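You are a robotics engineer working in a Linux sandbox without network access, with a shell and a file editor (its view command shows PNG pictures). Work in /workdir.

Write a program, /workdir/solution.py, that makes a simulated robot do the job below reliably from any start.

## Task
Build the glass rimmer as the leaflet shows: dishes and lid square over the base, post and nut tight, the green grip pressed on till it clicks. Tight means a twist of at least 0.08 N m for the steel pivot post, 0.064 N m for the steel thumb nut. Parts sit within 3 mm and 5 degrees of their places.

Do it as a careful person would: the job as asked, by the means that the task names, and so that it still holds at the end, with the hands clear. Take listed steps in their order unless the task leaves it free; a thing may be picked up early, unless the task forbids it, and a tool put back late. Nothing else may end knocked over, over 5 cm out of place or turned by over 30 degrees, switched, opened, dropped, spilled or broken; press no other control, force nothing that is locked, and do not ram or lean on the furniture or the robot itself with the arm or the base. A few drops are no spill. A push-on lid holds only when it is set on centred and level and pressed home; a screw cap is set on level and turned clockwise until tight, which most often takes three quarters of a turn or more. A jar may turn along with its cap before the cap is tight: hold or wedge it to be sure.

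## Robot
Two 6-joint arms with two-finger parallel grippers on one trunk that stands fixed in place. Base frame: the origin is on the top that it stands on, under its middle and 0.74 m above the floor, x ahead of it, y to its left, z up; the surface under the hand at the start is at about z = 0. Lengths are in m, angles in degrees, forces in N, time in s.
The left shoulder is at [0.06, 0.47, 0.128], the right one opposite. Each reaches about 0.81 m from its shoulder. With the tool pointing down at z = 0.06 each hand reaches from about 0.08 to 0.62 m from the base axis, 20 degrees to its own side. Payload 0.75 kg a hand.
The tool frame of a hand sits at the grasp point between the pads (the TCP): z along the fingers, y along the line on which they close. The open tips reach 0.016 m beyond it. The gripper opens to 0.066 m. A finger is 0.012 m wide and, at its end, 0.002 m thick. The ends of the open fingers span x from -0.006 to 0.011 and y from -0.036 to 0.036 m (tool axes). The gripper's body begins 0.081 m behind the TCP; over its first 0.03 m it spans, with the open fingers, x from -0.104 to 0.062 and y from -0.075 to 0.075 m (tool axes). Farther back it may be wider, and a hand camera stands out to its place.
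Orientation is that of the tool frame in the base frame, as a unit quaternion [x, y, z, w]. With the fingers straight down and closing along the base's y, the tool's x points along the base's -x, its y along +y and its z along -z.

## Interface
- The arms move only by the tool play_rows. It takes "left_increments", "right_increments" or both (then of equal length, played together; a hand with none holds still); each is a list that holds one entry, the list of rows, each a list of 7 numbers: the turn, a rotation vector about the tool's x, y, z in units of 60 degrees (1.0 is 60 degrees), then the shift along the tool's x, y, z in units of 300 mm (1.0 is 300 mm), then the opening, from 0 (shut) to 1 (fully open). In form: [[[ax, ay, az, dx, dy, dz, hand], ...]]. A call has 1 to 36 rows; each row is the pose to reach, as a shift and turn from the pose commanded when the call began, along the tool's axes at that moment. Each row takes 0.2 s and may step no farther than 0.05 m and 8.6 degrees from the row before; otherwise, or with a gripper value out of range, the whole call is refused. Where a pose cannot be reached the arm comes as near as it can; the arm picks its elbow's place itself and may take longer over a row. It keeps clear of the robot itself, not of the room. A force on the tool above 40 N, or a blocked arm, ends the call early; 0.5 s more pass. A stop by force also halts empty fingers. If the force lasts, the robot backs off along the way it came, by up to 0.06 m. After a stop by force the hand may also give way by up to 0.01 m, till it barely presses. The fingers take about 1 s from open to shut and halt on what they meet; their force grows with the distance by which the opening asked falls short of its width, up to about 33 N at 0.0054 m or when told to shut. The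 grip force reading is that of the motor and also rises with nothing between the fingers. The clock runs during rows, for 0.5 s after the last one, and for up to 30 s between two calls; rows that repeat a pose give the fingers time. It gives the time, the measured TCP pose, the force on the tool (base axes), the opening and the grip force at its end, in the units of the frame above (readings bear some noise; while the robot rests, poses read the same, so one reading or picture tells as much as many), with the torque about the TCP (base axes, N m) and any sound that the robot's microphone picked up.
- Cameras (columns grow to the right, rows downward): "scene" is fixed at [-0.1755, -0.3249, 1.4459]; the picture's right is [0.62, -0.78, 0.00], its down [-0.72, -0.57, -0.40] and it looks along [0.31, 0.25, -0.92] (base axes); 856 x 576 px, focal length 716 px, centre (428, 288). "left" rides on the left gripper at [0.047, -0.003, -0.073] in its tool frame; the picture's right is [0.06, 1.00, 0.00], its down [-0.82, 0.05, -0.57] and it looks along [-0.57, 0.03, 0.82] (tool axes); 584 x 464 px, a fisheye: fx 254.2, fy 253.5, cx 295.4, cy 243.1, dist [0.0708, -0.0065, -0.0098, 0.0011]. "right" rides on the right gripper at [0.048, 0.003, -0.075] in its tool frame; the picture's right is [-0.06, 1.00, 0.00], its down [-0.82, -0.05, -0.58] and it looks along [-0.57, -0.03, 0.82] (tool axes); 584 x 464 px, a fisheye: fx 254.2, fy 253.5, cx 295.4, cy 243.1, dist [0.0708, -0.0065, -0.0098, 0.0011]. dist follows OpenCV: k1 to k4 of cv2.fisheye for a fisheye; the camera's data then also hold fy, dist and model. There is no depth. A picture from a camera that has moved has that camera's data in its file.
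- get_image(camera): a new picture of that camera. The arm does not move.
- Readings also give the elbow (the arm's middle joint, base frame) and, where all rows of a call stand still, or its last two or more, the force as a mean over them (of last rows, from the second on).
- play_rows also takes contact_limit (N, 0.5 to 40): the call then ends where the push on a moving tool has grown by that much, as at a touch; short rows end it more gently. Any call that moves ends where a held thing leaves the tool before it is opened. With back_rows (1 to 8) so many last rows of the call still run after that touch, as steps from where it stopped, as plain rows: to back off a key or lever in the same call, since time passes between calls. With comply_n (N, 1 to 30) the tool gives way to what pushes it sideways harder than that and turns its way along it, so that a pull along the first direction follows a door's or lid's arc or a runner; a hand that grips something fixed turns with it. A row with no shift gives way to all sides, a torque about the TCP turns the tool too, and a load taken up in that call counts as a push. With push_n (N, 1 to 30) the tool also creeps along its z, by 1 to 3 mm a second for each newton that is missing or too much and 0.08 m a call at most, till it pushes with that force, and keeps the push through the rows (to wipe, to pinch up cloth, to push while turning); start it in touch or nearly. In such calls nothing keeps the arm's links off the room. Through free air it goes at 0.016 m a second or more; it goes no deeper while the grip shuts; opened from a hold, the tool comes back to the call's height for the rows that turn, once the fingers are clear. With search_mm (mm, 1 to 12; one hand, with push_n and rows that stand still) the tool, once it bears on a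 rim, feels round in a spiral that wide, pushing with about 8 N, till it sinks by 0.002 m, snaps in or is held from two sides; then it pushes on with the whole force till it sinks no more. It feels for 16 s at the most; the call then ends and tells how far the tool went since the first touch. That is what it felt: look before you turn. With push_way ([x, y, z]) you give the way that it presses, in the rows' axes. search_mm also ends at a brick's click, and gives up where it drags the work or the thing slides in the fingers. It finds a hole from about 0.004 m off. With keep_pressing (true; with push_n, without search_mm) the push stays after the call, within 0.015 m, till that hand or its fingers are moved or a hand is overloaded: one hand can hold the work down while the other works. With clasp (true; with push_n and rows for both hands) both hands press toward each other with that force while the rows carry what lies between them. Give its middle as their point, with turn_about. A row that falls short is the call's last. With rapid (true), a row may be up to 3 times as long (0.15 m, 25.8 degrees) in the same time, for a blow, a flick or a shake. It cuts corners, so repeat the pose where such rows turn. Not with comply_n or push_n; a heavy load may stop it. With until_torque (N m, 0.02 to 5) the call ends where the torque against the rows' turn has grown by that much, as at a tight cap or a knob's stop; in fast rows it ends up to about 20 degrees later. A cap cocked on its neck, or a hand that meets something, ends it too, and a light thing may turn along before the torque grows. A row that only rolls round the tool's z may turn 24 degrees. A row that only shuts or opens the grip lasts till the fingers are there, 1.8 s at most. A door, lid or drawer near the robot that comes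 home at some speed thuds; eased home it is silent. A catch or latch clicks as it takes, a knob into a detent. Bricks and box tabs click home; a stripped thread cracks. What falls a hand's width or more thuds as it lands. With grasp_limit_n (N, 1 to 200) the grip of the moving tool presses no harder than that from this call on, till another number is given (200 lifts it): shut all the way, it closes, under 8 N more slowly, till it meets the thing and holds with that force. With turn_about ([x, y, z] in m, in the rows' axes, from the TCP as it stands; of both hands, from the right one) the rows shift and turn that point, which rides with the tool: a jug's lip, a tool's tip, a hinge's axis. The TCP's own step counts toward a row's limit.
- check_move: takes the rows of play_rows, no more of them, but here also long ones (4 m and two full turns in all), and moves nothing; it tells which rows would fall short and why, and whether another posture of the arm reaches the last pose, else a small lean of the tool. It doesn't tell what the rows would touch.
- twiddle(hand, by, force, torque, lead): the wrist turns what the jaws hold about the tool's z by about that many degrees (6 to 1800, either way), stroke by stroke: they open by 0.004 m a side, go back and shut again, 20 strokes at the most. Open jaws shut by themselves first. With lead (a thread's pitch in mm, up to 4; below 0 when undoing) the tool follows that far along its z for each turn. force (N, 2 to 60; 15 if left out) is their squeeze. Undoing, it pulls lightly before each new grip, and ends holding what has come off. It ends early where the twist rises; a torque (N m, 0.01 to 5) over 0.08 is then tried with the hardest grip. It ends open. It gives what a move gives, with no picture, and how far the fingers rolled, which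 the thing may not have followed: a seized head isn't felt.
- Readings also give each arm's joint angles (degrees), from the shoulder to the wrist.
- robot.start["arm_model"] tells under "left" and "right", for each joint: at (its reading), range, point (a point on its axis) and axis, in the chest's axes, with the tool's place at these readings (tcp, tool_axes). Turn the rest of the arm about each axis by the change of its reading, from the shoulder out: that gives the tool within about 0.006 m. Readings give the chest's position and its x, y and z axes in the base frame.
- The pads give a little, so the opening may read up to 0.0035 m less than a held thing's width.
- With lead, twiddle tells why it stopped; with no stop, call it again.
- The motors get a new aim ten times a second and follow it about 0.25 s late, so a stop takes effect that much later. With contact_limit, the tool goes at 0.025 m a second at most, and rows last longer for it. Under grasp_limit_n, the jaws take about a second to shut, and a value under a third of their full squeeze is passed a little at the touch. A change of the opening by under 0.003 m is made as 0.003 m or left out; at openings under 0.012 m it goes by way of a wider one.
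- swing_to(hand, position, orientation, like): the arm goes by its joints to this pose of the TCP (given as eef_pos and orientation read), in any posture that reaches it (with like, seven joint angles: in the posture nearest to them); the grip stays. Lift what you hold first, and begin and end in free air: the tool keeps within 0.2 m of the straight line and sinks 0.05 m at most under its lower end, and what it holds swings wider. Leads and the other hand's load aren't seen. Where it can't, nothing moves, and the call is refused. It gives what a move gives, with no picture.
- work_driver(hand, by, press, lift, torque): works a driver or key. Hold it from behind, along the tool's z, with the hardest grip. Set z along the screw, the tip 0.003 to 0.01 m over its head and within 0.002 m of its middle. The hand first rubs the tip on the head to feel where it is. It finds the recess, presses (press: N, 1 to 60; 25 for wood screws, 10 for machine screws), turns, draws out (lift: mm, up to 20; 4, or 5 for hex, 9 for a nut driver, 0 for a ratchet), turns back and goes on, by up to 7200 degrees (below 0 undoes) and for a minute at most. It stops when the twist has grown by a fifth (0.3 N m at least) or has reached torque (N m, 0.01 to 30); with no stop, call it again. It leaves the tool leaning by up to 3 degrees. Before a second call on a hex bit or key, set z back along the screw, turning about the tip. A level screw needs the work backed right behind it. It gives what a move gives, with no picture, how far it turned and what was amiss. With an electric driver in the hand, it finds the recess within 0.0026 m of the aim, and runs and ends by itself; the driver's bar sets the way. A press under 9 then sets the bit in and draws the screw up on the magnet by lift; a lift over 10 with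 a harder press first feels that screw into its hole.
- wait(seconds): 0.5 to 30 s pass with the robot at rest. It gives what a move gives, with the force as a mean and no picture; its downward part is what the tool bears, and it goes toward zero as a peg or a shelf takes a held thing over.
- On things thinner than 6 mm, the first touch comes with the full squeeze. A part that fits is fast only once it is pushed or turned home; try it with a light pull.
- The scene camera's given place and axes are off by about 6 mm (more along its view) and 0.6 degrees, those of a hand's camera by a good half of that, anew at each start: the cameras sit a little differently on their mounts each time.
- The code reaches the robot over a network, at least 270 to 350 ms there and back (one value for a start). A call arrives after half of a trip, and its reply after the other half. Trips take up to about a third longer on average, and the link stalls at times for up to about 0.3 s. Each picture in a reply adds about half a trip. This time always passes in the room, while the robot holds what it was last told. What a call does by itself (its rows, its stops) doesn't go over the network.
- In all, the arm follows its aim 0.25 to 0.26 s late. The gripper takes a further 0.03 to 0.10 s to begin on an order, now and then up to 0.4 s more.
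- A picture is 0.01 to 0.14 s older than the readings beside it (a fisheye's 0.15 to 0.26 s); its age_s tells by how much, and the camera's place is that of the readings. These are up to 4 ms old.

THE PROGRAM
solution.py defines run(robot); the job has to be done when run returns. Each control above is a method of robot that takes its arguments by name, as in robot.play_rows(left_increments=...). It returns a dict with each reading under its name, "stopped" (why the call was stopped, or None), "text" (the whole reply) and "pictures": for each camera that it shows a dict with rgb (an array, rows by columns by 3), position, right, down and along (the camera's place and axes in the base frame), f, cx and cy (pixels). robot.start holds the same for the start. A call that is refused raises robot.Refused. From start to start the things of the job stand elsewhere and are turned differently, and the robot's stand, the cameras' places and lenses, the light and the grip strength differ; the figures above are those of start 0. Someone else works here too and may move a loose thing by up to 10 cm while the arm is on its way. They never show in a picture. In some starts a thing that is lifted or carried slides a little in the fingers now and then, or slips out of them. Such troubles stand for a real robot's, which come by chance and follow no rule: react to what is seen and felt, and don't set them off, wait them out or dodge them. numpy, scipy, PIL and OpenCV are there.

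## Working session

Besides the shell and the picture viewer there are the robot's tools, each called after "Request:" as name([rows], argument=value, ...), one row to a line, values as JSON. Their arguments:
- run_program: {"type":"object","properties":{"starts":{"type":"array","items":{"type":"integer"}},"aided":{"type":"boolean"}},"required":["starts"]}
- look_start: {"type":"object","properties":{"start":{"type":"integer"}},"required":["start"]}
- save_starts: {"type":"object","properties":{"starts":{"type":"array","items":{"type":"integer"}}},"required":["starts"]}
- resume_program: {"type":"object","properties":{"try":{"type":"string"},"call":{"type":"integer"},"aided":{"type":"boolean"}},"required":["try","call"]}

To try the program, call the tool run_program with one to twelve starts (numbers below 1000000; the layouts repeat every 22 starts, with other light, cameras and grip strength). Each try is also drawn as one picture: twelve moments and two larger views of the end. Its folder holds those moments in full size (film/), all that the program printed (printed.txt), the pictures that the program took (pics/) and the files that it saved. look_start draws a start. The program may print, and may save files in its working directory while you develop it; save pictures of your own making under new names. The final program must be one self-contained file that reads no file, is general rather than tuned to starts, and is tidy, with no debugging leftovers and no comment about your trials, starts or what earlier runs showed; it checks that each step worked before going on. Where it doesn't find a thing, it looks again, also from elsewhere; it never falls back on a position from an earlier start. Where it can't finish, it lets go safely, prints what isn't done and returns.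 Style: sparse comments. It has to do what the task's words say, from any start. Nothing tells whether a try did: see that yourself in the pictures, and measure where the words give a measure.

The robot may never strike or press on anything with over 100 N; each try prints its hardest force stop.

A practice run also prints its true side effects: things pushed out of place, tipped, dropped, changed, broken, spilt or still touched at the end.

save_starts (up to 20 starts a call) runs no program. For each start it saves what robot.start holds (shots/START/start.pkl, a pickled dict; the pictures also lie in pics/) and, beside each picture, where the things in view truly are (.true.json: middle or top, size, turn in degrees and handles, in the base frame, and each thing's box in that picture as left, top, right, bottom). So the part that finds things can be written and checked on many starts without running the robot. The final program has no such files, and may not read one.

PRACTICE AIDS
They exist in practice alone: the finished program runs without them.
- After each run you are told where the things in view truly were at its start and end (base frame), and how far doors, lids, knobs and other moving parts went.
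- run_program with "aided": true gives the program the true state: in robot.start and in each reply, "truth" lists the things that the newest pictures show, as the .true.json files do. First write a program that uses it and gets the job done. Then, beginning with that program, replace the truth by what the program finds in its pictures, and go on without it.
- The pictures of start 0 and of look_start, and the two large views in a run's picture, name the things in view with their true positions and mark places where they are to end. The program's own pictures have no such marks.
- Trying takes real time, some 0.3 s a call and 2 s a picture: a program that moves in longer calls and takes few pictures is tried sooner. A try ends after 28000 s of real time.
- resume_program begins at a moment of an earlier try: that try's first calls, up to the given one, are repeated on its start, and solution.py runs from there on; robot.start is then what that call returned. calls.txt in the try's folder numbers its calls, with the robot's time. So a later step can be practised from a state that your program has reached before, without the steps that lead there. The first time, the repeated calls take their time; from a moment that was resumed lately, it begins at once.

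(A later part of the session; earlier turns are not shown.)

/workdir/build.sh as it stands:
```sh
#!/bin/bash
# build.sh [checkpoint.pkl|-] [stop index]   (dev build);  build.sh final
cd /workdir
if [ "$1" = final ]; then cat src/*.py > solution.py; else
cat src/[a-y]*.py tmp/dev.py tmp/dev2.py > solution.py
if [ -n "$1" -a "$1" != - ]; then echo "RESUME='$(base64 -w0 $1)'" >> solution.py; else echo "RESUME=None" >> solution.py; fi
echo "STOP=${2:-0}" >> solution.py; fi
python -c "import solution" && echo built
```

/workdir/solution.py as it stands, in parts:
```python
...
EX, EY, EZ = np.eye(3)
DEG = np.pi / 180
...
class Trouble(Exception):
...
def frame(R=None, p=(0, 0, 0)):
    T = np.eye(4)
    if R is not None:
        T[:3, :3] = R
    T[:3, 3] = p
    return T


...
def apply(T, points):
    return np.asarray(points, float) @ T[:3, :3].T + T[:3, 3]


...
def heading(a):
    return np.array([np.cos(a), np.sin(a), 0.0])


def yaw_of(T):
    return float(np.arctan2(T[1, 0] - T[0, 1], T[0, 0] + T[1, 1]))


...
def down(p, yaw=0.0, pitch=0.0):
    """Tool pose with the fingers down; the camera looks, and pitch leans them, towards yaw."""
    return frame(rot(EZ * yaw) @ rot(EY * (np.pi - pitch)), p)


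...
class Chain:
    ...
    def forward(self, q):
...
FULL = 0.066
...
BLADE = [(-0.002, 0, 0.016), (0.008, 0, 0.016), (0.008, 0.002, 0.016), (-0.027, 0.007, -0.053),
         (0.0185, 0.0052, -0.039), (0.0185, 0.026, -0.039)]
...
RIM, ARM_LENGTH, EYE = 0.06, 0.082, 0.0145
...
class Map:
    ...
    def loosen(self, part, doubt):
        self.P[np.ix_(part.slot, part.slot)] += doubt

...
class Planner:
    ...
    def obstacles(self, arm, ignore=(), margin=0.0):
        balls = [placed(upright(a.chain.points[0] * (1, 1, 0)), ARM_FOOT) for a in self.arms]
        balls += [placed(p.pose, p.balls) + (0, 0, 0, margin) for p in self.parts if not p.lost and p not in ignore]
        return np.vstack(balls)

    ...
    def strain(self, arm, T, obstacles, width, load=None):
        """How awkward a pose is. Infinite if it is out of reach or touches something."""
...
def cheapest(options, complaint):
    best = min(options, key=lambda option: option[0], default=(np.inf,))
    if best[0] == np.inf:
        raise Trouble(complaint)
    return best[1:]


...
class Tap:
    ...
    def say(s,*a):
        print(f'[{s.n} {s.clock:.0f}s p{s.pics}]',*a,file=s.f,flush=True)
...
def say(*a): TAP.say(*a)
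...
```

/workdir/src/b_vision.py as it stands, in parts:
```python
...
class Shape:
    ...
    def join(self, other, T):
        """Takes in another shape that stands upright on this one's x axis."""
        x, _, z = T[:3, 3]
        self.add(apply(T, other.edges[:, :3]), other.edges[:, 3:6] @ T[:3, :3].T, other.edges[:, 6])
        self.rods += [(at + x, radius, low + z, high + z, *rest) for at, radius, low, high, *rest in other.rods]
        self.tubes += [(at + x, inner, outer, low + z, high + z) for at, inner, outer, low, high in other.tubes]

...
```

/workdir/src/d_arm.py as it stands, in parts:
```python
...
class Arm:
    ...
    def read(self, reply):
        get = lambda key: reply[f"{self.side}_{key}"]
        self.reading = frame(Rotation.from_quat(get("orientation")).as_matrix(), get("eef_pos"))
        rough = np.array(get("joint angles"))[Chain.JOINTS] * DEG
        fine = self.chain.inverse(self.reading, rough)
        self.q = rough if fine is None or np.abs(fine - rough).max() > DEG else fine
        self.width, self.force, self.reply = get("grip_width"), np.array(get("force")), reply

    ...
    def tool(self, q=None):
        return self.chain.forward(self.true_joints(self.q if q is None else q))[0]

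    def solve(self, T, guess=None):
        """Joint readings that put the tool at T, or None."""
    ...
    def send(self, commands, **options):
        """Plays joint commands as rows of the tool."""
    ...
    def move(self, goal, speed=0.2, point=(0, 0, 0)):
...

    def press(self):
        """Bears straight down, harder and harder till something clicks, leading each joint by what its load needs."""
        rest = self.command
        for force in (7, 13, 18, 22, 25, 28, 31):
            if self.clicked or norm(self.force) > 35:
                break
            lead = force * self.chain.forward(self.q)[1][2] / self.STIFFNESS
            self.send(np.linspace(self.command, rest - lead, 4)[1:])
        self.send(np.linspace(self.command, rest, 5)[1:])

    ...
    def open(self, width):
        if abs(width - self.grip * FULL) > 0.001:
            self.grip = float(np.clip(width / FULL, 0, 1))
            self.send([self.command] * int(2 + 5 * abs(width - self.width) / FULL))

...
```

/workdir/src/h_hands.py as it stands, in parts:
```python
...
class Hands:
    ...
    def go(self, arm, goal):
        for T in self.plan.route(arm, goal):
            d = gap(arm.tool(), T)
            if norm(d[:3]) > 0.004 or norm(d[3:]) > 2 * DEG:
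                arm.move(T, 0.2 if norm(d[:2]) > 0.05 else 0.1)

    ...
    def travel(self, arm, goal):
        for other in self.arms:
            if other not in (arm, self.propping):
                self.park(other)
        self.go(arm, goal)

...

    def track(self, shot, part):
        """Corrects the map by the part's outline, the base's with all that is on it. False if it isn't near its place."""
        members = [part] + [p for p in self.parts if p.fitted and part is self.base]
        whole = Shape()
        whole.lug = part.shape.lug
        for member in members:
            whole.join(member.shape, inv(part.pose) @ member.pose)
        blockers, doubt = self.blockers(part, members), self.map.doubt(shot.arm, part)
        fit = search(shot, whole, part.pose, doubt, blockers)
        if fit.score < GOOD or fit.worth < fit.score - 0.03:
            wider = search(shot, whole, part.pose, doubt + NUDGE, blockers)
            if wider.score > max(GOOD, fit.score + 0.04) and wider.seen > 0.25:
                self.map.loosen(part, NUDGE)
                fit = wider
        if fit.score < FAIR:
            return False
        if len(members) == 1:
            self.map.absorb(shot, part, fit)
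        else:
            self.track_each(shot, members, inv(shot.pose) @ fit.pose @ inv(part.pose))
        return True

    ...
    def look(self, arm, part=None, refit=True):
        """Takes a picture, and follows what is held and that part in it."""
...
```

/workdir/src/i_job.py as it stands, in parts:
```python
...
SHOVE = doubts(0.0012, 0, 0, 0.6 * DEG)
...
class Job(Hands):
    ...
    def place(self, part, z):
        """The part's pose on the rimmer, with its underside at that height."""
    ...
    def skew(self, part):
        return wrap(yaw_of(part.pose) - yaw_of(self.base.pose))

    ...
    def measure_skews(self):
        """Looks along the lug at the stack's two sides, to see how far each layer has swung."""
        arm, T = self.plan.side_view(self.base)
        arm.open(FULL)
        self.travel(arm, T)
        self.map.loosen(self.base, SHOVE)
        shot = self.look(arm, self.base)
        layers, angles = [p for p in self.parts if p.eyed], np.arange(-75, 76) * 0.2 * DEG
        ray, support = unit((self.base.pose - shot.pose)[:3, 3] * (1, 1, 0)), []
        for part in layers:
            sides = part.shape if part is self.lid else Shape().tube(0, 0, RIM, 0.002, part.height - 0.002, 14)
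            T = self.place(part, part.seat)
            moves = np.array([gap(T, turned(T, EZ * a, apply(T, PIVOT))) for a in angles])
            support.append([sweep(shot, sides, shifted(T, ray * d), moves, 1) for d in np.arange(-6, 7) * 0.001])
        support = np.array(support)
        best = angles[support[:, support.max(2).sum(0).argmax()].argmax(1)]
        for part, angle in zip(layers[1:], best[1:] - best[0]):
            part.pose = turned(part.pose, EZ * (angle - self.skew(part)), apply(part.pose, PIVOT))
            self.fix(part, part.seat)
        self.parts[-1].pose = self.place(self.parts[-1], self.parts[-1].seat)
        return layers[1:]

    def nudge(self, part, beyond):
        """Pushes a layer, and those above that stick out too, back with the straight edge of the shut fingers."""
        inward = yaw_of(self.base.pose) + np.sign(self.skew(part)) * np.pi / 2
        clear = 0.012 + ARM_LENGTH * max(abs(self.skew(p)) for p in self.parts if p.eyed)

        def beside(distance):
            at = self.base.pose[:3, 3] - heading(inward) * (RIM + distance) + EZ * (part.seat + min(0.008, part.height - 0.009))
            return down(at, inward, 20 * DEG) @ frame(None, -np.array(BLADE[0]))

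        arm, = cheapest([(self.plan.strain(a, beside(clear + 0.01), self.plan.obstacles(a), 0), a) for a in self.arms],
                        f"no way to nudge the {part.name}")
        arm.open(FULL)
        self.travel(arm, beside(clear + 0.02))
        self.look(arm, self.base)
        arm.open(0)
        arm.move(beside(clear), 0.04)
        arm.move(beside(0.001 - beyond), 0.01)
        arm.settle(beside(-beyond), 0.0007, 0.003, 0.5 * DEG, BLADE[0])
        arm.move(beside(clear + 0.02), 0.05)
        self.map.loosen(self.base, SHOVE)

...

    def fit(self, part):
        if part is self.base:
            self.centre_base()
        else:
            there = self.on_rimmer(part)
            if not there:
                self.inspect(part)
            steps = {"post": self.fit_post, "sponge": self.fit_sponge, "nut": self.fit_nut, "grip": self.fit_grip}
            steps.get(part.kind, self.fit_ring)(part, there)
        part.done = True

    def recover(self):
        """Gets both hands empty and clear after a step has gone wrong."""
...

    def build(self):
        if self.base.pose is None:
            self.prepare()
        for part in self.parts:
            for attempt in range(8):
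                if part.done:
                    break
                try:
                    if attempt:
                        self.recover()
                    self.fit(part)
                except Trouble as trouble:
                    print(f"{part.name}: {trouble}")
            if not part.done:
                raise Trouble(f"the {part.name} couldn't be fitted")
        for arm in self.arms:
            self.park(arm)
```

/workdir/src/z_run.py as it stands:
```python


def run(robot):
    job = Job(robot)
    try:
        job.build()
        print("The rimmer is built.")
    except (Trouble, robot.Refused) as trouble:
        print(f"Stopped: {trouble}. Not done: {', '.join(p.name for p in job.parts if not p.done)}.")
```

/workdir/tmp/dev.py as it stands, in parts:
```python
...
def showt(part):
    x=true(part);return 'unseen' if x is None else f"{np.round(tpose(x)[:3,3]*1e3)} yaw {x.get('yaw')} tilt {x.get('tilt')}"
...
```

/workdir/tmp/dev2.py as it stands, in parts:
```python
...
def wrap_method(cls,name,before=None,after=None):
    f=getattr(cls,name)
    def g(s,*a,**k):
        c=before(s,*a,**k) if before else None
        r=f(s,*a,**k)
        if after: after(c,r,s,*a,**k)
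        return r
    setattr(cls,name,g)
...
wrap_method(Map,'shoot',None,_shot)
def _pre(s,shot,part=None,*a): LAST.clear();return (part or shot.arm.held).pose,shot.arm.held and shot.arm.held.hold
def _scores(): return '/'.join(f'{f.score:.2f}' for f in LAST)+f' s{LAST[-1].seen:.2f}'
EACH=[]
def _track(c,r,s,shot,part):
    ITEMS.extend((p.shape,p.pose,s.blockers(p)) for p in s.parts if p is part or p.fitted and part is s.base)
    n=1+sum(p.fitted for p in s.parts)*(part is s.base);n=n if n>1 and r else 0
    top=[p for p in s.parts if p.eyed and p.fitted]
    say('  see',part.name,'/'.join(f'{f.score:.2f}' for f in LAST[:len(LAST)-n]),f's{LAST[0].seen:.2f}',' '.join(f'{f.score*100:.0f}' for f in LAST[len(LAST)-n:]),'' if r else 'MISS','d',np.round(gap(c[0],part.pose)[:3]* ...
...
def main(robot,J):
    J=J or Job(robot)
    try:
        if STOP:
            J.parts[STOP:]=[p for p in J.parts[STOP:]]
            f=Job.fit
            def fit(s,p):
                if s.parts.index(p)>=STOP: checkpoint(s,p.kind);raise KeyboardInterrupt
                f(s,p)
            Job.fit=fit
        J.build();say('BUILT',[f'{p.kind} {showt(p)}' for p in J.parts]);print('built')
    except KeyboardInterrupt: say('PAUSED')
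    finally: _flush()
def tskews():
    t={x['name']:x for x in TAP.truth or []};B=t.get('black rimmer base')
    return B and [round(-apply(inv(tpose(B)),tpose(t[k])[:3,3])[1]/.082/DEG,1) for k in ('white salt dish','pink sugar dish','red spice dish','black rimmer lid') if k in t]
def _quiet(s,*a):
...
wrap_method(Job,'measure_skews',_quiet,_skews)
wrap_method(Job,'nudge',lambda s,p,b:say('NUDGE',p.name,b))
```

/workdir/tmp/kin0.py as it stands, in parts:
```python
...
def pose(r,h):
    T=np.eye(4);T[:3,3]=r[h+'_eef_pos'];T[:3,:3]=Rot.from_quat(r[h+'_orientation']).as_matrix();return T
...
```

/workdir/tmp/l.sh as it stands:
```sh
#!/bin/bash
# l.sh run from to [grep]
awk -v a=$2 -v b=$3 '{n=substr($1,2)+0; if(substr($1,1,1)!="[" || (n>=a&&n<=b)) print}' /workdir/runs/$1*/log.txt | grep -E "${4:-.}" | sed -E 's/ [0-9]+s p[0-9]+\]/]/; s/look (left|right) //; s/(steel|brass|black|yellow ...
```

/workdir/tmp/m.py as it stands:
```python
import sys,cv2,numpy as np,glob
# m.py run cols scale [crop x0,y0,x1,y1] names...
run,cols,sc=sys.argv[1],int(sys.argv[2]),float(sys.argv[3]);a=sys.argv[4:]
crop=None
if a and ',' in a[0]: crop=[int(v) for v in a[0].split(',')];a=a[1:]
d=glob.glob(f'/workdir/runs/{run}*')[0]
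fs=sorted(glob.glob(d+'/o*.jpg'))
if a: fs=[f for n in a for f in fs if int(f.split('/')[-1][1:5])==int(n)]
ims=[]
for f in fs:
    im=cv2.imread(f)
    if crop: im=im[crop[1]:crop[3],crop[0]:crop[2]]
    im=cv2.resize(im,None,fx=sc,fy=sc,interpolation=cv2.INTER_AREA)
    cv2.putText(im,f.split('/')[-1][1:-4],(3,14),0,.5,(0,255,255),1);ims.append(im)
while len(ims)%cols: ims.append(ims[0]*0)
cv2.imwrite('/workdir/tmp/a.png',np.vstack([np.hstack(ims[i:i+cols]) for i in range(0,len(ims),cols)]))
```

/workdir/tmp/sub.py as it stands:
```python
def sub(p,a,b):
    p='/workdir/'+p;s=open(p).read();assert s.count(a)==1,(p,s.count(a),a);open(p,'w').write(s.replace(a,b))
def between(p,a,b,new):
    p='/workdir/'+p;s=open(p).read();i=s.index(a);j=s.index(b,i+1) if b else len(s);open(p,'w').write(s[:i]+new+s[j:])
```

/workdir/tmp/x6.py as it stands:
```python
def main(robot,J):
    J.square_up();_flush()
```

Request:
resume_program(try="runs/030_start12", call=909, aided=true)

```text
start 12: the program ran to its end; ended at 1795 s after 22 calls; force stops 0; side effects: none; picture: runs/032_start12/film.png
truly, at the start (base frame, m): black rimmer base middle [0.247, 0.029, 0.013], turned 126.0 degrees; yellow sponge ring middle [0.448, -0.456, 0.018], turned 44.0 degrees; white salt dish middle [0.202, -0.287, 0.021], turned -45.0 degrees; brass spacer middle [0.395, 0.262, 0.015], turned -159.0 degrees; pink sugar dish middle [0.426, 0.385, 0.02], turned -90.0 degrees; brass spacer middle [0.485, 0.243, 0.015], turned 159.0 degrees; red spice dish middle [0.275, 0.357, 0.02], turned 101.0 degrees; brass spacer middle [0.33, 0.188, 0.015], turned 11.0 degrees; black rimmer lid middle [0.435, -0.225, 0.022], turned 165.0 degrees; steel pivot post middle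 [0.315, -0.447, 0.062], turned -179.0 degrees; steel thumb nut middle [0.397, 0.212, 0.018], turned 0.0 degrees; green lid grip middle [0.203, -0.444, 0.019], turned 152.0 degrees; left rimmer board middle [0.348, 0.328, 0.005], turned -90.0 degrees; right rimmer board middle [0.353, -0.351, 0.011], turned -89.0 degrees; rimmer leaflet middle [0.616, 0.383, 0.133], turned -90.0 degrees
truly, at the end (base frame, m): black rimmer base middle [0.242, 0.0, 0.013], turned 171.0 degrees; white salt dish middle [0.243, 0.0, 0.037], turned 172.0 degrees; brass spacer middle [0.18, 0.009, 0.042], turned 101.0 degrees; pink sugar dish middle [0.242, -0.002, 0.059], turned 169.0 degrees; brass spacer middle [0.18, 0.009, 0.064], turned -58.0 degrees; red spice dish middle [0.242, -0.005, 0.081], turned 167.0 degrees; brass spacer middle [0.18, 0.009, 0.086], turned 163.0 degrees; black rimmer lid middle [0.242, -0.001, 0.105], turned 171.0 degrees; steel pivot post middle [0.18, 0.01, 0.061], turned -150.0 degrees; steel thumb nut middle [0.18, 0.01, 0.109], turned 158.0 degrees; green lid grip middle [0.26, -0.004, 0.118], turned 130.0 degrees; left rimmer board middle [0.347, 0.329, 0.005], turned -90.0 degrees; rimmer leaflet middle [0.616, 0.383, 0.133], turned -90.0 degrees; right rimmer board middle [0.351, -0.351, 0.011], turned -89.0 degrees
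EXC Trouble("the black base isn't where it was")
```

```bash
cd /workdir && W=200 tmp/l.sh 032 0 2000 | grep -v '^ '; cut -c1-190 runs/032*/poses.txt | tail -16; python tmp/m.py 032 3 0.5 200,0,1000,700
```

```text
[913] see base 0.45/0.46 s0.84 71 0 0 72 0 0 0 58 0 25 0 0 d [-3.1 -2.6 -0 ] err [1.8 -2.4 0.1] yaw 1.2 skews 0.5 0.9 0.2 0.2
[913] SKEWS [0.4, 1.4, -1.2, 5.8] true [0.3 1.7 -1.5 5.3]
[913] NUDGE pink dish 0.0
[919] see base 0.54 s0.67 69 0 0 78 0 62 0 0 0 63 65 40 d [-0.5 -0 0 ] err [1.3 -2.4 0.1] yaw 1.0 skews 1.3 1.5 -1.2 5.4
[925] settle True 3 [0.4 -0 -0.7][0.1 -0.1 -0.5]
[931] see base 0.39/0.42 s0.81 MISS d [0 0 0.] err [1.3 -2.4 0.1] yaw 1.0 skews 1.3 1.5 -1.2 5.4
[931] TROUBLE the base isn't where it was ['_run_module_as_main', '_run_code', 'square_up', 'measure_skews', 'look']
[931] Traceback (most recent call last):
<run_path>.Trouble: the base isn't where it was
914 l 3 [317.7 297.5 207. ] z [-0.8 -0.2] cmd [ 1.7 -0.9  1.9] dq [0.06, 0.05, 0.31, -0.03, 0.22, 0.07] lead [-0.06, -0.05, -0.31, 0.03, -0.22, -0.07] F [-2.2  1.5 -0.7] w 0.0655
915 r 4 [379.  -19.4  70.4] z [-10.1   0.7] cmd [-0.3  4.9 20.6] dq [0.04, -0.26, -2.37, 0.05, 2.79, 0.15] lead [0.28, -1.67, -0.86, 0.14, 0.13, 0.2] F [-0.3 -1.4 -4.4] w 0.0655
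916 r 33 [ 319.1 -300.1  214.8] z [1.  0.7] cmd [-0.7 -1.6  5.2] dq [-18.43, -60.92, 64.42, -8.33, -10.02, 152.94] lead [-0.15, -0.75, -0.23, -0.05, 0.34, 0.62] F [6.3 5.7 2.6] w 0.0655
917 r 3 [ 318.5 -300.4  213. ] z [0.5 0.2] cmd [3.1 0.5 2.9] dq [0.07, 0.31, 0.01, -0.1, 0.34, 0.53] lead [-0.25, 0.24, -0.79, 0.03, 0.16, 0.39] F [-3.8 -1.7  0.1] w 0.0655
918 l 20 [277.2 103.2  68.1] z [ -2.8 -19. ] cmd [ 0.8 -5.3  5. ] dq [19.62, 20.43, 5.18, 18.37, -38.6, -89.32] lead [0.13, -0.06, -0.75, 0.69, -0.0, -0.73] F [-1.3  3.1  1.5] w 0.0655
920 l 6 [276.5 102.9  66.7] z [ -3.1 -18.8] cmd [ 2.  -5.1  6. ] dq [0.11, 0.21, -0.15, 0.02, 0.33, -0.52] lead [0.02, -0.27, -0.6, 0.67, -0.34, -0.21] F [-3.3  5.9 -1.2] w 0.0
921 l 7 [274.2  85.9  66.4] z [ -2.9 -18.8] cmd [ 0.5 -7.3  7. ] dq [1.87, 1.97, -2.84, -0.91, 0.14, 2.77] lead [0.38, -0.1, -1.1, 0.33, 0.05, 0.37] F [-3.2  7.8 -0.2] w 0.0
922 l 21 [272.2  63.9  69.2] z [ -2.8 -18.8] cmd [ 0.2 -7.8  7.8] dq [2.03, 2.55, -4.47, -1.11, 1.28, 3.33] lead [0.35, -0.31, -0.79, 0.67, -0.57, -0.15] F [-3.6  9.7  0.3] w 0.0
923 l 2 [273.3  61.5  69.9] z [ -2.5 -19.3] cmd [-1.6 -6.9  7.4] dq [0.07, 0.03, -0.06, 0.12, -0.67, -0.07] lead [0.49, -0.34, -0.73, 0.54, -0.2, -0.08] F [-0.9  4.2  1.6] w 0.0
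924 l 2 [271.4  60.1  70.1] z [ -2.5 -19.5] cmd [-0.8 -6.1  7.2] dq [0.29, -0.05, 0.07, 0.06, -0.22, 0.3] lead [0.35, -0.29, -0.8, 0.48, 0.02, -0.37] F [-0.1  1.   2. ] w 0.0
925 l 2 [272.1  61.3  69.8] z [ -2.7 -19.3] cmd [ 4.1 -4.2  7.5] dq [-0.23, 0.07, -0.06, 0.18, 0.35, -0.95] lead [-0.21, -0.36, -0.74, 0.3, -0.27, 0.04] F [-2.9  4.5 -1. ] w 0.0
926 l 9 [277.5  99.2  72. ] z [ -2.6 -19.7] cmd [ 2.7 -1.5 11.7] dq [-3.89, -5.0, 7.08, 2.0, -1.29, -4.96] lead [-0.34, -1.48, 0.01, 0.63, -0.28, -0.35] F [  5.2 -10.    0.2] w 0.0
927 l 20 [318.3 299.6 214.2] z [ 0.3 -0.8] cmd [ 3.1 -0.3  8.1] dq [-20.08, -21.37, -5.02, -18.9, 38.82, 89.18] lead [-0.24, -0.7, -0.81, -0.06, -0.24, 0.43] F [ 1.6 -1.5 -2.2] w 0.0
928 l 3 [319.6 298.5 210. ] z [-0.2 -0.2] cmd [ 0.3 -1.5  0.8] dq [0.17, 0.84, -0.07, -0.22, -0.05, 0.56] lead [0.28, -0.12, -0.04, -0.11, -0.31, 0.01] F [0.2 0.1 3.4] w 0.0
929 r 33 [377.9 -23.   68.4] z [-10.1   1. ] cmd [-2.9  4.8  7. ] dq [18.14, 59.01, -61.03, 8.55, 7.66, -152.93] lead [0.47, -0.58, -0.28, 0.22, -0.19, -0.46] F [-10.6 -15.5  -1.3] w 0.0655
930 r 3 [376.7 -21.   57.2] z [-9.8  1.2] cmd [-2.4  3.7 14.4] dq [0.26, 0.18, 1.76, -0.1, -2.24, -0.73] lead [0.31, -1.64, 0.3, 0.34, -0.25, -0.27] F [ 9.5 12.8  0. ] w 0.0655
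```

View /workdir/tmp/a.png

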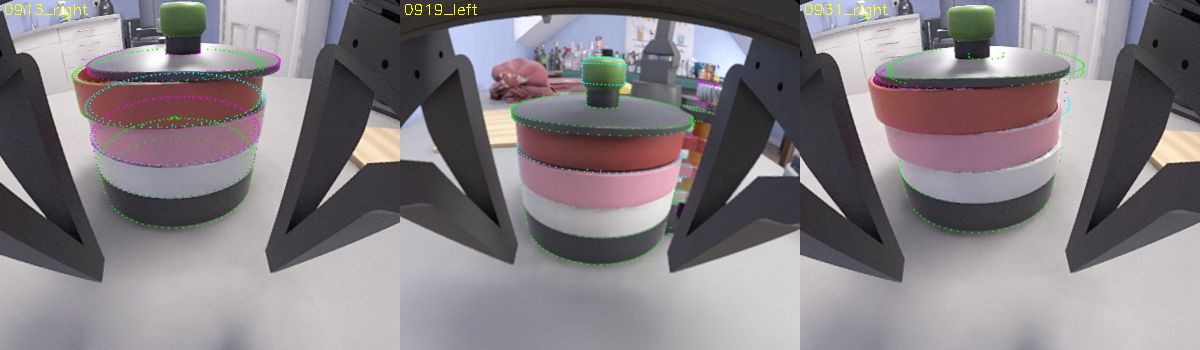

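```bash
cd /workdir && python - <<'E'
exec(open('tmp/sub.py').read())
sub('src/h_hands.py','''    def track(self, shot, part):
        """Corrects the map by the part's outline, the base's with all that is on it. False if it isn't near its place."""
        members = [part] + [p for p in self.parts if p.fitted and part is self.base]
''','''    def track(self, shot, part, alone=False):
        """Corrects the map by the part's outline, the base's with all that is on it. False if it isn't near its place."""
        members = [part] + [p for p in self.parts if p.fitted and part is self.base and not alone]
''')
sub('src/i_job.py','''        shot = self.look(arm, self.base)
        layers, angles''','''        shot = self.look(arm)
        if not (self.track(shot, self.base, alone=True) or self.track(shot, self.base)):
            raise Trouble("the rimmer isn't where it was")
        layers, angles''')
between('src/i_job.py','    def nudge','    def fit(self','''    def nudge(self, part, short):
        """Pushes a layer back with the straight edge of the shut fingers. Returns how far short of square it stopped."""
        inward = yaw_of(self.base.pose) + np.sign(self.skew(part)) * np.pi / 2
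        clear = 0.012 + ARM_LENGTH * max(abs(self.skew(p)) for p in self.parts if p.eyed)

        def beside(distance):
            at = self.base.pose[:3, 3] - heading(inward) * (RIM + distance) + EZ * (part.seat + min(0.008, part.height - 0.009))
            return down(at, inward, 20 * DEG) @ frame(None, -np.array(BLADE[0]))

        arm, = cheapest([(self.plan.strain(a, beside(clear + 0.01), self.plan.obstacles(a), 0), a) for a in self.arms],
                        f"no way to nudge the {part.name}")
        left = lambda: heading(inward) @ (apply(beside(0), BLADE[0]) - apply(arm.tool(), BLADE[0]))
        arm.open(FULL)
        self.travel(arm, beside(clear + 0.02))
        self.look(arm, self.base)
        arm.open(0)
        arm.move(beside(clear), 0.04)
        arm.move(beside(short + 0.0015), 0.01)
        for _ in range(6):
            if left() > short + 0.0005:
                arm.creep(heading(inward) * 0.7 * (left() - short))
        reached = left()
        arm.move(beside(clear + 0.02), 0.05)
        self.map.loosen(self.base, SHOVE)
        return reached

    def square_up(self):
        """Nudges the layers square from the bottom up. What a nudge leaves over tells how far the next must go."""
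        short = {1: 0.003, -1: 0.003}
        layers = self.measure_skews()
        for _ in range(14):
            part = next((p for p in layers if abs(self.skew(p)) > 1.1 * DEG), None)
            if not part:
                return
            side = np.sign(self.skew(part))
            reached = self.nudge(part, short[side])
            self.measure_skews()
            short[side] = np.clip(reached - side * self.skew(part) * ARM_LENGTH, -0.004, 0.006)
        raise Trouble(f"the {part.name} won't lie square")

''')
sub('src/d_arm.py','''    def press(self):''','''    def creep(self, shift):
        """Goes on a little the way it was going."""
        step = np.linalg.solve(self.chain.forward(self.q)[1], np.r_[shift, 0, 0, 0])
        self.send([self.command + step / 2, self.command + step])

    def press(self):''')
sub('tmp/dev2.py',"wrap_method(Job,'nudge',lambda s,p,b:say('NUDGE',p.name,b))","wrap_method(Job,'nudge',None,lambda c,r,s,p,b:say('NUDGE',p.name,round(b*1e3,1),round(r*1e3,1)))")
sub('tmp/dev2.py',"def _pre(s,shot,part=None,*a):","def _pre(s,shot,part=None,*a,**k):")
sub('tmp/dev2.py',"def _track(c,r,s,shot,part):","def _track(c,r,s,shot,part,alone=False):")
sub('tmp/dev2.py',"*(part is s.base);n=n if","*(part is s.base and not alone);n=n if")
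E
./build.sh runs/030_start12/ck_end_909.pkl && cat tmp/x6.py >> solution.py
```

```text
built
```

Request:
resume_program(try="runs/030_start12", call=909, aided=true)

```text
start 12: the program ran to its end; ended at 1961 s after 80 calls; force stops 0; side effects: none; picture: runs/033_start12/film.png
truly, at the start (base frame, m): black rimmer base middle [0.247, 0.029, 0.013], turned 126.0 degrees; yellow sponge ring middle [0.448, -0.456, 0.018], turned 44.0 degrees; white salt dish middle [0.202, -0.287, 0.021], turned -45.0 degrees; brass spacer middle [0.395, 0.262, 0.015], turned -159.0 degrees; pink sugar dish middle [0.426, 0.385, 0.02], turned -90.0 degrees; brass spacer middle [0.485, 0.243, 0.015], turned 159.0 degrees; red spice dish middle [0.275, 0.357, 0.02], turned 101.0 degrees; brass spacer middle [0.33, 0.188, 0.015], turned 11.0 degrees; black rimmer lid middle [0.435, -0.225, 0.022], turned 165.0 degrees; steel pivot post middle [0.315, -0.447, 0.062], turned -179.0 degrees; steel thumb nut middle [0.397, 0.212, 0.018], turned 0.0 degrees; green lid grip middle [0.203, -0.444, 0.019], turned 152.0 degrees; left rimmer board middle [0.348, 0.328, 0.005], turned -90.0 degrees; right rimmer board middle [0.353, -0.351, 0.011], turned -89.0 degrees; rimmer leaflet middle [0.616, 0.383, 0.133], turned -90.0 degrees
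truly, at the end (base frame, m): black rimmer base middle [0.242, 0.0, 0.013], turned 171.0 degrees; white salt dish middle [0.243, 0.0, 0.037], turned 172.0 degrees; brass spacer middle [0.18, 0.009, 0.042], turned 102.0 degrees; pink sugar dish middle [0.243, 0.001, 0.059], turned 172.0 degrees; brass spacer middle [0.18, 0.009, 0.064], turned -55.0 degrees; red spice dish middle [0.243, 0.0, 0.081], turned 171.0 degrees; brass spacer middle [0.18, 0.01, 0.086], turned 167.0 degrees; black rimmer lid middle [0.242, 0.001, 0.105], turned 172.0 degrees; steel pivot post middle [0.18, 0.01, 0.061], turned -150.0 degrees; steel thumb nut middle [0.18, 0.01, 0.109], turned 158.0 degrees; green lid grip middle [0.261, -0.002, 0.118], turned 132.0 degrees; left rimmer board middle [0.347, 0.329, 0.005], turned -90.0 degrees; rimmer leaflet middle [0.616, 0.383, 0.133], turned -90.0 degrees; right rimmer board middle [0.351, -0.351, 0.011], turned -89.0 degrees
```

```bash
cd /workdir && W=200 tmp/l.sh 033 0 2000 | grep -v '^ '
```

```text
[913] see base 0.75 s0.20 d [-2.5 -1.8 0 ] err [2.4 -1.6 0.1] yaw 1.4 skews 0.5 0.9 0.5 0.2
[913] SKEWS [0.2, 1.2, -1.8, 5.4] true [0.3 1.7 -1.5 5.3]
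[919] see base 0.53 s0.67 71 0 0 79 0 63 0 0 0 64 62 44 d [-0.3 -0.4 0 ] err [2 -2 0.1] yaw 1.0 skews 1.1 0.5 -1.8 5.6
[925] NUDGE pink dish 3.0 3.3
[929] see base 0.74 s0.23 d [-0.4 -0.2 -0 ] err [1.6 -2.2 0.1] yaw 1.0 skews 1.1 0.5 -1.8 5.6
[929] SKEWS [-0.2, 0.8, -2.0, 1.8] true [0.3 1 -1.5 2.1]
[933] see base 0.58 s0.67 69 0 0 0 0 0 0 69 0 73 62 58 d [-0.9 0.9 -0 ] err [0.7 -1.3 0.1] yaw 0.5 skews -0.2 0.8 -1.7 2.0
[940] NUDGE red dish 3.0 2.4
[944] see base 0.74 s0.16 d [-0.7 -0.5 0 ] err [0 -1.8 0.1] yaw 0.5 skews -0.2 0.8 -1.7 2.0
[944] SKEWS [0.0, 1.2, -0.4, 3.6] true [0.3 1 -0.1 3.7]
[949] see base 0.49 s0.68 48 0 0 0 0 61 0 0 0 64 56 47 d [0.7 0.4 -0 ] err [0.7 -1.5 0.1] yaw 0.4 skews 0.0 1.5 -0.4 3.3
[955] NUDGE pink dish 2.2 2.4
[959] see base 0.70 s0.20 d [0.2 -0.2 -0 ] err [0.8 -1.7 0.1] yaw 0.4 skews 0.0 1.5 -0.4 3.3
[959] SKEWS [0.0, 0.6, -1.0, 1.6] true [0.3 1 -0.8 1.9]
[964] see base 0.57 s0.61 74 0 0 0 0 64 0 0 0 70 47 56 d [-0.2 -0.1 0 ] err [0.6 -1.8 0.1] yaw 0.7 skews -0.0 0.8 -1.0 2.0
[971] NUDGE lid 1.5 1.2
[975] see base 0.72 s0.16 d [0.2 -0.3 0 ] err [0.8 -2.1 0.1] yaw 0.7 skews -0.0 0.8 -1.0 2.0
[975] SKEWS [-0.2, 0.2, -1.4, 0.0] true [0.3 1 -0.8 0.2]
[979] see base 0.60 s0.70 74 0 0 0 0 0 0 72 0 76 63 60 d [-0.4 0.5 0 ] err [0.4 -1.6 0.2] yaw 0.4 skews -0.2 0.2 -1.5 0.1
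[984] NUDGE red dish 1.8 2.3
[989] see base 0.71 s0.16 d [-0.5 -0.4 0 ] err [-0.1 -1.9 0.2] yaw 0.3 skews -0.2 0.2 -1.5 0.2
[989] SKEWS [0.0, 0.6, -0.4, 1.0] true [0.3 1 0.1 0.9]
```

```bash
cd /workdir && python - <<'E'
exec(open('tmp/sub.py').read())
between('src/i_job.py','    def build(self)',None,'''    def attempt(self, step, *arguments):
        for attempt in range(8):
            try:
                if attempt:
                    self.recover()
                return step(*arguments)
            except (Trouble, self.robot.Refused) as trouble:
                print(f"Trouble: {trouble}.")
        raise Trouble("a step failed again and again")

    def build(self):
        if self.base.pose is None:
            self.attempt(self.prepare)
        for part in self.parts:
            if not part.done:
                self.attempt(self.fit, part)
        self.attempt(self.square_up)
''')
open('src/z_run.py','w').write('''

def run(robot):
    job = Job(robot)
    try:
        job.build()
        print("The rimmer is built.")
    except Trouble:
        print("Not done:", ", ".join([p.name for p in job.parts if not p.done] + ["squaring the dishes and the lid"]))
    try:
        job.attempt(job.recover)
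    except Trouble:
        print("The hands couldn't be drawn clear.")
''')
sub('tmp/dev2.py',"J.build();say('BUILT',[f'{p.kind} {showt(p)}' for p in J.parts]);print('built')","J.build();J.attempt(J.recover);say('BUILT',tskews());print('built')")
E
./build.sh runs/029_start12/ck_grip_802.pkl
```

```text
built
```

Request:
resume_program(try="runs/029_start12", call=802, aided=true)

```text
start 12: the program ran to its end; ended at 1557 s after 50 calls; force stops 0; side effects: none; picture: runs/034_start12/film.png
truly, at the start (base frame, m): black rimmer base middle [0.247, 0.029, 0.013], turned 126.0 degrees; yellow sponge ring middle [0.448, -0.456, 0.018], turned 44.0 degrees; white salt dish middle [0.202, -0.287, 0.021], turned -45.0 degrees; brass spacer middle [0.395, 0.262, 0.015], turned -159.0 degrees; pink sugar dish middle [0.426, 0.385, 0.02], turned -90.0 degrees; brass spacer middle [0.485, 0.243, 0.015], turned 159.0 degrees; red spice dish middle [0.275, 0.357, 0.02], turned 101.0 degrees; brass spacer middle [0.33, 0.188, 0.015], turned 11.0 degrees; black rimmer lid middle [0.435, -0.225, 0.022], turned 165.0 degrees; steel pivot post middle [0.315, -0.447, 0.062], turned -179.0 degrees; steel thumb nut middle [0.397, 0.212, 0.018], turned 0.0 degrees; green lid grip middle [0.203, -0.444, 0.019], turned 152.0 degrees; left rimmer board middle [0.348, 0.328, 0.005], turned -90.0 degrees; right rimmer board middle [0.353, -0.351, 0.011], turned -89.0 degrees; rimmer leaflet middle [0.616, 0.383, 0.133], turned -90.0 degrees
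truly, at the end (base frame, m): black rimmer base middle [0.241, 0.0, 0.013], turned 171.0 degrees; white salt dish middle [0.243, 0.0, 0.037], turned 172.0 degrees; brass spacer middle [0.18, 0.009, 0.042], turned 101.0 degrees; pink sugar dish middle [0.243, 0.001, 0.059], turned 172.0 degrees; brass spacer middle [0.18, 0.009, 0.064], turned -55.0 degrees; red spice dish middle [0.243, 0.0, 0.081], turned 172.0 degrees; brass spacer middle [0.18, 0.01, 0.086], turned 168.0 degrees; black rimmer lid middle [0.243, -0.001, 0.105], turned 171.0 degrees; steel pivot post middle [0.18, 0.009, 0.061], turned -150.0 degrees; steel thumb nut middle [0.18, 0.009, 0.109], turned 157.0 degrees; green lid grip middle [0.261, -0.004, 0.118], turned 125.0 degrees; left rimmer board middle [0.347, 0.329, 0.005], turned -90.0 degrees; right rimmer board middle [0.351, -0.351, 0.011], turned -89.0 degrees; rimmer leaflet middle [0.616, 0.383, 0.133], turned -90.0 degrees
built
```

```bash
cd /workdir && W=200 tmp/l.sh 034 815 2000 | grep -v '^ '; grep -n '' runs/034*/poses.txt | sed -E 's/dq .*F/F/' | tail -24 | head -16
```

```text
[815] width 0.0267 27.9
[816] held grip 0.59/0.66 s0.75 d [0.3 -0.3 3.7][0 -0.2 0 ]err [-5.9 -1.4 -0.8]
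[818] held grip 0.63/0.63 s0.75 d [-0.3 0.1 0.4][0 -0 0.]err [-6.5 -1.6 -1.2]
[822] held grip 0.72/0.73 s0.73 d [0.5 0 -1.1][0 0 0.]err [3.4 -2 0.5]
[822] see base 0.62 s0.82 0 0 0 0 0 0 0 66 0 70 72 d [-2.3 -2.1 0 ] err [3.5 -1.9 0.1] yaw -0.3 skews 0.5 0.9 0.4 1.2
[822] MATE grip 0.118
[828] settle True 5 [0.1 0.7 -1 ][-0.2 -0.2 -0.3]
[829] held grip 0.75/0.75 s0.73 d [0.1 0 -0.3][0 -0 0.]err [2.5 -1.3 0 ]
[829] see base 0.63 s0.65 0 0 0 0 0 0 0 0 0 78 64 d [-0.1 0.2 -0 ] err [3.3 -1.7 0.1] yaw -0.3 skews 0.5 0.9 0.3 1.1
[830] push [0.2 -0.6 1.7][0 -0.3 -0.4][4.2 9.3 3.9] 110.7
[831] let go
[832] FIX grip [0.3 -0.6 0 ] TRUE [260 -3 109.] yaw 126.0 0 base [260 -3 0.] yaw 171.0 0
[835] see base 0.64 s0.81 0 0 0 0 0 0 0 0 0 81 68 79 d [0 -0.6 0 ] err [3.4 -2.3 0.1] yaw -0.6 skews 0.5 0.9 0.4 1.2
[837] settle True 0 [0.5 -0.2 -1.3][-0.3 -0.3 0 ]
[838] push [0.5 -0.4 4.5][0.1 -0.5 0.1][4.6 14.5 5 ] None
[842] > play_rows {} heard: snap
[844] FIX grip [0 -0.2 3 ] TRUE [261 -4 108.] yaw 125.0 0 base [260 -3 0.] yaw 171.0 0
[849] see base 0.70 s0.16 d [-1.4 -0 0 ] err [2 -2.3 0.1] yaw -0.7 skews 0.5 0.9 0.4 1.2
[849] SKEWS [-0.2, 0.4, 0.2, -1.0] true [0.4 1.1 0.4 -0.5]
[852] BUILT [np.float64(0.4), np.float64(1.1), np.float64(0.4), np.float64(-0.5)]
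16:825 r 2 [267.7  -4.1 141.1] z [-10.    1.1] cmd [-2.9  1.1  8. ] F [ 7.7 14.   5.5] w 0.0267
17:826 r 2 [267.7  -3.9 141. ] z [-9.8  1.4] cmd [ 2.5 -1.5 10.3] F [ 7.9 15.5  4. ] w 0.0267
18:827 r 2 [267.9  -4.3 141.1] z [-9.8  1.4] cmd [ 2.9 -1.5 11.7] F [ 6.2 13.   0.6] w 0.0267
19:828 r 2 [268.5  -3.9 143.5] z [-9.8  1.6] cmd [ 2.3 -2.  11.5] F [ 6.6 16.4  2.1] w 0.0267
20:830 r 7 [268.4  -5.1 134.2] z [-9.6  1.8] cmd [ 2.6 -1.4  3.9] F [4.2 9.3 3.9] w 0.0267
21:831 r 3 [268.7  -5.6 131.4] z [-9.6  1.7] cmd [ 2.3 -0.9  6.7] F [ 4.8 11.2  2.1] w 0.0428
22:832 r 7 [269.6  -5.5 165.8] z [-9.4  1.7] cmd [-2.1  1.8  1.7] F [ -6.3 -15.1  -4.6] w 0.0428
23:833 r 4 [266.8  -4.6 168.9] z [ 0.1 -0.5] cmd [-1.6 -0.5 11. ] F [ 8.6 16.8  3.1] w 0.0428
24:834 r 3 [266.8  -4.7 171.5] z [ 0.1 -0.6] cmd [ 2.5 -0.9 14.4] F [ 1.6  3.6 -2.8] w 0.0428
25:836 r 5 [267.1  -4.5 172.3] z [ 0.3 -0.3] cmd [ 2.1 -1.1 13.4] F [ 3.4  9.6 -0.5] w 0.0
26:837 r 5 [266.8  -4.9 156.7] z [ 0.3 -0.3] cmd [ 2.1 -1.9  9.8] F [ 4.4 15.7  2.6] w 0.0
27:838 r 8 [266.8  -5.1 146.5] z [0.5 0.1] cmd [ 2.2 -1.6  4.7] F [ 4.6 14.5  5. ] w 0.0
28:839 r 3 [266.7  -5.3 146.3] z [-0.   0.5] cmd [-0.3 -2.3 -5. ] F [3.3 7.  6.3] w 0.0
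29:840 r 3 [266.3  -5.4 146.2] z [-0.3  0.8] cmd [ -1.7  -3.3 -13.2] F [ 3.   9.6 15.4] w 0.0
30:841 r 3 [266.3  -5.7 146.2] z [-0.6  1.1] cmd [ -3.1  -4.2 -20.1] F [ 2.4  5.9 16.3] w 0.0
31:842 r 3 [266.6  -5.9 145.1] z [-0.7  1. ] cmd [ -4.3  -5.2 -24.6] F [-1.1 -4.8 14.5] w 0.0
```

```bash
cd /workdir && sed -i 's/return B and \[round(-apply(inv(tpose(B)),tpose(t\[k\])\[:3,3\])\[1\]\/.082\/DEG,1)/return B and [round(float(-apply(inv(tpose(B)),tpose(t[k])[:3,3])[1]\/.082\/DEG),1)/' tmp/dev2.py && ./build.sh -
```

```text
built
```

Request:
run_program(starts=[14,18,21], aided=true)

```text
start 14: the program ran to its end; ended at 1491 s after 836 calls; force stops 0; side effects: none; picture: runs/035_start14/film.png
truly, at the start (base frame, m): black rimmer base middle [0.213, -0.023, 0.013], turned 116.0 degrees; yellow sponge ring middle [0.439, -0.455, 0.018], turned -58.0 degrees; white salt dish middle [0.197, -0.267, 0.019], turned -117.0 degrees; brass spacer middle [0.348, 0.272, 0.015], turned 97.0 degrees; pink sugar dish middle [0.426, 0.385, 0.02], turned -90.0 degrees; brass spacer middle [0.196, 0.243, 0.015], turned 93.0 degrees; red spice dish middle [0.24, 0.466, 0.02], turned 20.0 degrees; brass spacer middle [0.279, 0.185, 0.015], turned -123.0 degrees; black rimmer lid middle [0.487, -0.255, 0.022], turned -177.0 degrees; steel pivot post middle [0.312, -0.43, 0.062], turned 177.0 degrees; steel thumb nut middle [0.407, 0.185, 0.018], turned -169.0 degrees; green lid grip middle [0.325, -0.277, 0.019], turned 26.0 degrees; left rimmer board middle [0.348, 0.328, 0.005], turned -90.0 degrees; right rimmer board middle [0.357, -0.338, 0.011], turned -93.0 degrees; red t-shirt middle [0.429, -0.732, 0.042], its own corners (two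 of the hem, then the upper outer ends) [[0.306, -0.734, 0.004], [0.444, -0.712, 0.001], [0.337, -0.858, 0.002], [0.356, -0.67, 0.001]], the middle of its top edge [0.558, -0.762, 0.004], 13% lying open; rimmer leaflet middle [0.616, 0.383, 0.133], turned -90.0 degrees
truly, at the end (base frame, m): black rimmer base middle [0.236, -0.004, 0.013], turned 163.0 degrees; white salt dish middle [0.238, -0.004, 0.037], turned 163.0 degrees; brass spacer middle [0.177, 0.014, 0.064], turned -16.0 degrees; pink sugar dish middle [0.238, -0.005, 0.059], turned 162.0 degrees; brass spacer middle [0.177, 0.014, 0.042], turned 137.0 degrees; red spice dish middle [0.238, -0.005, 0.081], turned 162.0 degrees; brass spacer middle [0.177, 0.014, 0.086], turned 145.0 degrees; black rimmer lid middle [0.237, -0.005, 0.105], turned 163.0 degrees; steel pivot post middle [0.177, 0.015, 0.061], turned -81.0 degrees; steel thumb nut middle [0.177, 0.015, 0.109], turned 92.0 degrees; green lid grip middle [0.255, -0.01, 0.118], turned -155.0 degrees; left rimmer board middle [0.347, 0.328, 0.005], turned -90.0 degrees; right rimmer board middle [0.357, -0.338, 0.011], turned -93.0 degrees; rimmer leaflet middle [0.616, 0.383, 0.133], turned -90.0 degrees
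built

start 18: the program ran to its end; ended at 1614 s after 871 calls; force stops 0; side effects: none; picture: runs/035_start18/film.png
truly, at the start (base frame, m): black rimmer base middle [0.251, -0.001, 0.013], turned 24.0 degrees; yellow sponge ring middle [0.471, -0.454, 0.018], turned 26.0 degrees; white salt dish middle [0.199, -0.289, 0.02], turned 137.0 degrees; brass spacer middle [0.392, 0.185, 0.015], turned -49.0 degrees; pink sugar dish middle [0.426, 0.385, 0.02], turned -90.0 degrees; brass spacer middle [0.322, 0.275, 0.015], turned 132.0 degrees; red spice dish middle [0.27, 0.385, 0.02], turned -90.0 degrees; brass spacer middle [0.211, 0.204, 0.015], turned 95.0 degrees; black rimmer lid middle [0.494, -0.226, 0.022], turned 131.0 degrees; steel pivot post middle [0.309, -0.427, 0.062], turned 176.0 degrees; steel thumb nut middle [0.456, 0.259, 0.018], turned -135.0 degrees; green lid grip middle [0.412, -0.351, 0.019], turned -100.0 degrees; left rimmer board middle [0.348, 0.328, 0.005], turned -90.0 degrees; right rimmer board middle [0.355, -0.335, 0.011], turned -94.0 degrees; rimmer leaflet middle [0.619, 0.369, 0.133], turned -91.0 degrees
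truly, at the end (base frame, m): black rimmer base middle [0.241, -0.004, 0.013], turned 172.0 degrees; white salt dish middle [0.243, -0.004, 0.037], turned 173.0 degrees; brass spacer middle [0.18, 0.005, 0.042], turned -140.0 degrees; pink sugar dish middle [0.243, -0.003, 0.059], turned 173.0 degrees; brass spacer middle [0.18, 0.005, 0.064], turned 40.0 degrees; red spice dish middle [0.242, -0.004, 0.081], turned 173.0 degrees; brass spacer middle [0.18, 0.004, 0.086], turned -82.0 degrees; black rimmer lid middle [0.242, -0.003, 0.105], turned 173.0 degrees; steel pivot post middle [0.18, 0.004, 0.061], turned 31.0 degrees; steel thumb nut middle [0.18, 0.004, 0.109], turned 6.0 degrees; green lid grip middle [0.26, -0.005, 0.118], turned 107.0 degrees; left rimmer board middle [0.348, 0.328, 0.005], turned -90.0 degrees; right rimmer board middle [0.354, -0.335, 0.011], turned -94.0 degrees; rimmer leaflet middle [0.619, 0.369, 0.133], turned -91.0 degrees
Trouble: the left arm stopped: stopped in row 1 (left hand): the held thing left the tool; the commanded pose is now the measured one.
built

start 21: the program ran to its end; ended at 1437 s after 802 calls; force stops 0; side effects: none; picture: runs/035_start21/film.png
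truly, at the start (base frame, m): black rimmer base middle [0.221, 0.043, 0.013], turned 164.0 degrees; yellow sponge ring middle [0.441, -0.47, 0.018], turned -79.0 degrees; white salt dish middle [0.165, -0.262, 0.018], turned -11.0 degrees; brass spacer middle [0.375, 0.269, 0.015], turned -108.0 degrees; pink sugar dish middle [0.412, 0.428, 0.02], turned -85.0 degrees; brass spacer middle [0.321, 0.194, 0.015], turned -87.0 degrees; red spice dish middle [0.27, 0.385, 0.02], turned -90.0 degrees; brass spacer middle [0.284, 0.241, 0.015], turned 28.0 degrees; black rimmer lid middle [0.355, -0.249, 0.022], turned -100.0 degrees; steel pivot post middle [0.295, -0.439, 0.062], turned 178.0 degrees; steel thumb nut middle [0.401, 0.215, 0.018], turned -154.0 degrees; green lid grip middle [0.481, -0.355, 0.019], turned 39.0 degrees; left rimmer board middle [0.348, 0.328, 0.005], turned -90.0 degrees; right rimmer board middle [0.339, -0.346, 0.011], turned -92.0 degrees; rimmer leaflet middle [0.616, 0.383, 0.133], turned -90.0 degrees
truly, at the end (base frame, m): black rimmer base middle [0.24, -0.001, 0.013], turned 169.0 degrees; white salt dish middle [0.241, -0.001, 0.037], turned 169.0 degrees; brass spacer middle [0.178, 0.01, 0.042], turned 153.0 degrees; pink sugar dish middle [0.241, -0.001, 0.059], turned 169.0 degrees; brass spacer middle [0.179, 0.011, 0.064], turned 163.0 degrees; red spice dish middle [0.241, -0.002, 0.081], turned 170.0 degrees; black rimmer lid middle [0.241, -0.002, 0.105], turned 169.0 degrees; steel pivot post middle [0.178, 0.011, 0.061], turned 144.0 degrees; steel thumb nut middle [0.178, 0.011, 0.109], turned 39.0 degrees; green lid grip middle [0.259, -0.005, 0.118], turned 134.0 degrees; left rimmer board middle [0.349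, 0.328, 0.005], turned -90.0 degrees; right rimmer board middle [0.339, -0.346, 0.011], turned -92.0 degrees; rimmer leaflet middle [0.616, 0.383, 0.133], turned -90.0 degrees
Trouble: the brass spacer isn't where it was.
built
```

```bash
cd /workdir; for r in runs/035*; do echo $r; W=170 tmp/l.sh ${r#runs/} 0 5000 'TROUBLE|BUILT|FIT|LOST|SKEWS|NUDGE|THERE|Error|  >|STAGE'; done
```

```text
runs/035_start14
[47] LOST [] [array([-2.2, -1.1, 0 , 4.4, 2.5, 3.3]), array([0.4, -0.4, -0.1, 0.4, -1 , -1.5])]
[47] FIT base cpu 20
[52] TAKE left base STAGE yaw -4 lean 0 [72 32 82 -4 63 62.]
[73] FIT post cpu 25
[248] FIT sponge cpu 31
[285] FIT white dish cpu 33
[325] FIT spacer cpu 36
[373] FIT pink dish cpu 40
[418] FIT spacer cpu 43
[454] FIT red dish cpu 46
[503] FIT spacer cpu 53
[551] FIT lid cpu 58
[592] FIT nut cpu 62
[781] FIT grip cpu 77
[825] > play_rows {} heard: snap
[832] SKEWS [0.0, -0.2, -0.6, -0.2] true [0.4 -0.5 -0.5 -0.5]
[836] BUILT [0.4, -0.5, -0.5, -0.5]
runs/035_start18
[46] LOST [] [array([-1.5, -0.1, -0.5, 3.4, -0.6, 0.5]), array([-0.1, 0.1, -0.5, -1 , -1 , -0.5])]
[46] FIT base cpu 17
[50] TAKE left base STAGE yaw 158 lean 0 [75 48 53 -3 80 -129.]
[75] FIT post cpu 25
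[239] FIT sponge cpu 32
[267] FIT white dish cpu 33
[306] FIT spacer cpu 36
[344] FIT pink dish cpu 39
[380] FIT spacer cpu 43
[423] FIT red dish cpu 46
[473] FIT spacer cpu 53
[514] FIT lid cpu 57
[554] FIT nut cpu 62
[764] > play_rows {} stopped in row 1 (left hand): the held thing left the tool; the coanded pose is now the measured one
[764] TROUBLE the left arm stopped: stopped in row 1 (left hand): the held thing left the tool; the coanded pose is now the measured one ['build', 'attempt', 'fit', 'fit_
[767] FIT nut cpu 84
[770] THERE nut [190 -1.2 99.4] yaw 175.6 z [0.8 -0.2] [181 0 101.] yaw 11.0 0
[814] FIT grip cpu 88
[861] > play_rows {} heard: snap
[868] SKEWS [0.2, 0.6, 0.2, 0.0] true [0.4 1.1 0.3 1 ]
[871] BUILT [0.4, 1.1, 0.3, 1.0]
runs/035_start21
[44] LOST [] [array([0.9, -0.3, -0.8, -3.2, 1.1, 2.9]), array([-0.7, -0.3, -0.2, 2.8, -0.5, -2 ])]
[44] FIT base cpu 18
[46] TAKE left base STAGE yaw -61 lean 0 [59 28 89 3 63 -4.]
[62] FIT post cpu 21
[233] FIT sponge cpu 27
[269] FIT white dish cpu 29
[310] FIT spacer cpu 32
[342] FIT pink dish cpu 35
[380] FIT spacer cpu 39
[388] TROUBLE the spacer isn't where it was ['build', 'attempt', 'fit', 'fit_ring', 'pick', 'take', 'look']
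[392] FIT spacer cpu 40
[438] FIT red dish cpu 45
[474] FIT spacer cpu 49
[514] FIT lid cpu 54
[553] FIT nut cpu 59
[750] FIT grip cpu 71
[792] > play_rows {} heard: snap
[799] SKEWS [-0.4, 0.0, -0.2, -0.2] true [0.1 0.1 -0.3 -0.6]
[802] BUILT [0.1, 0.1, -0.3, -0.6]
```

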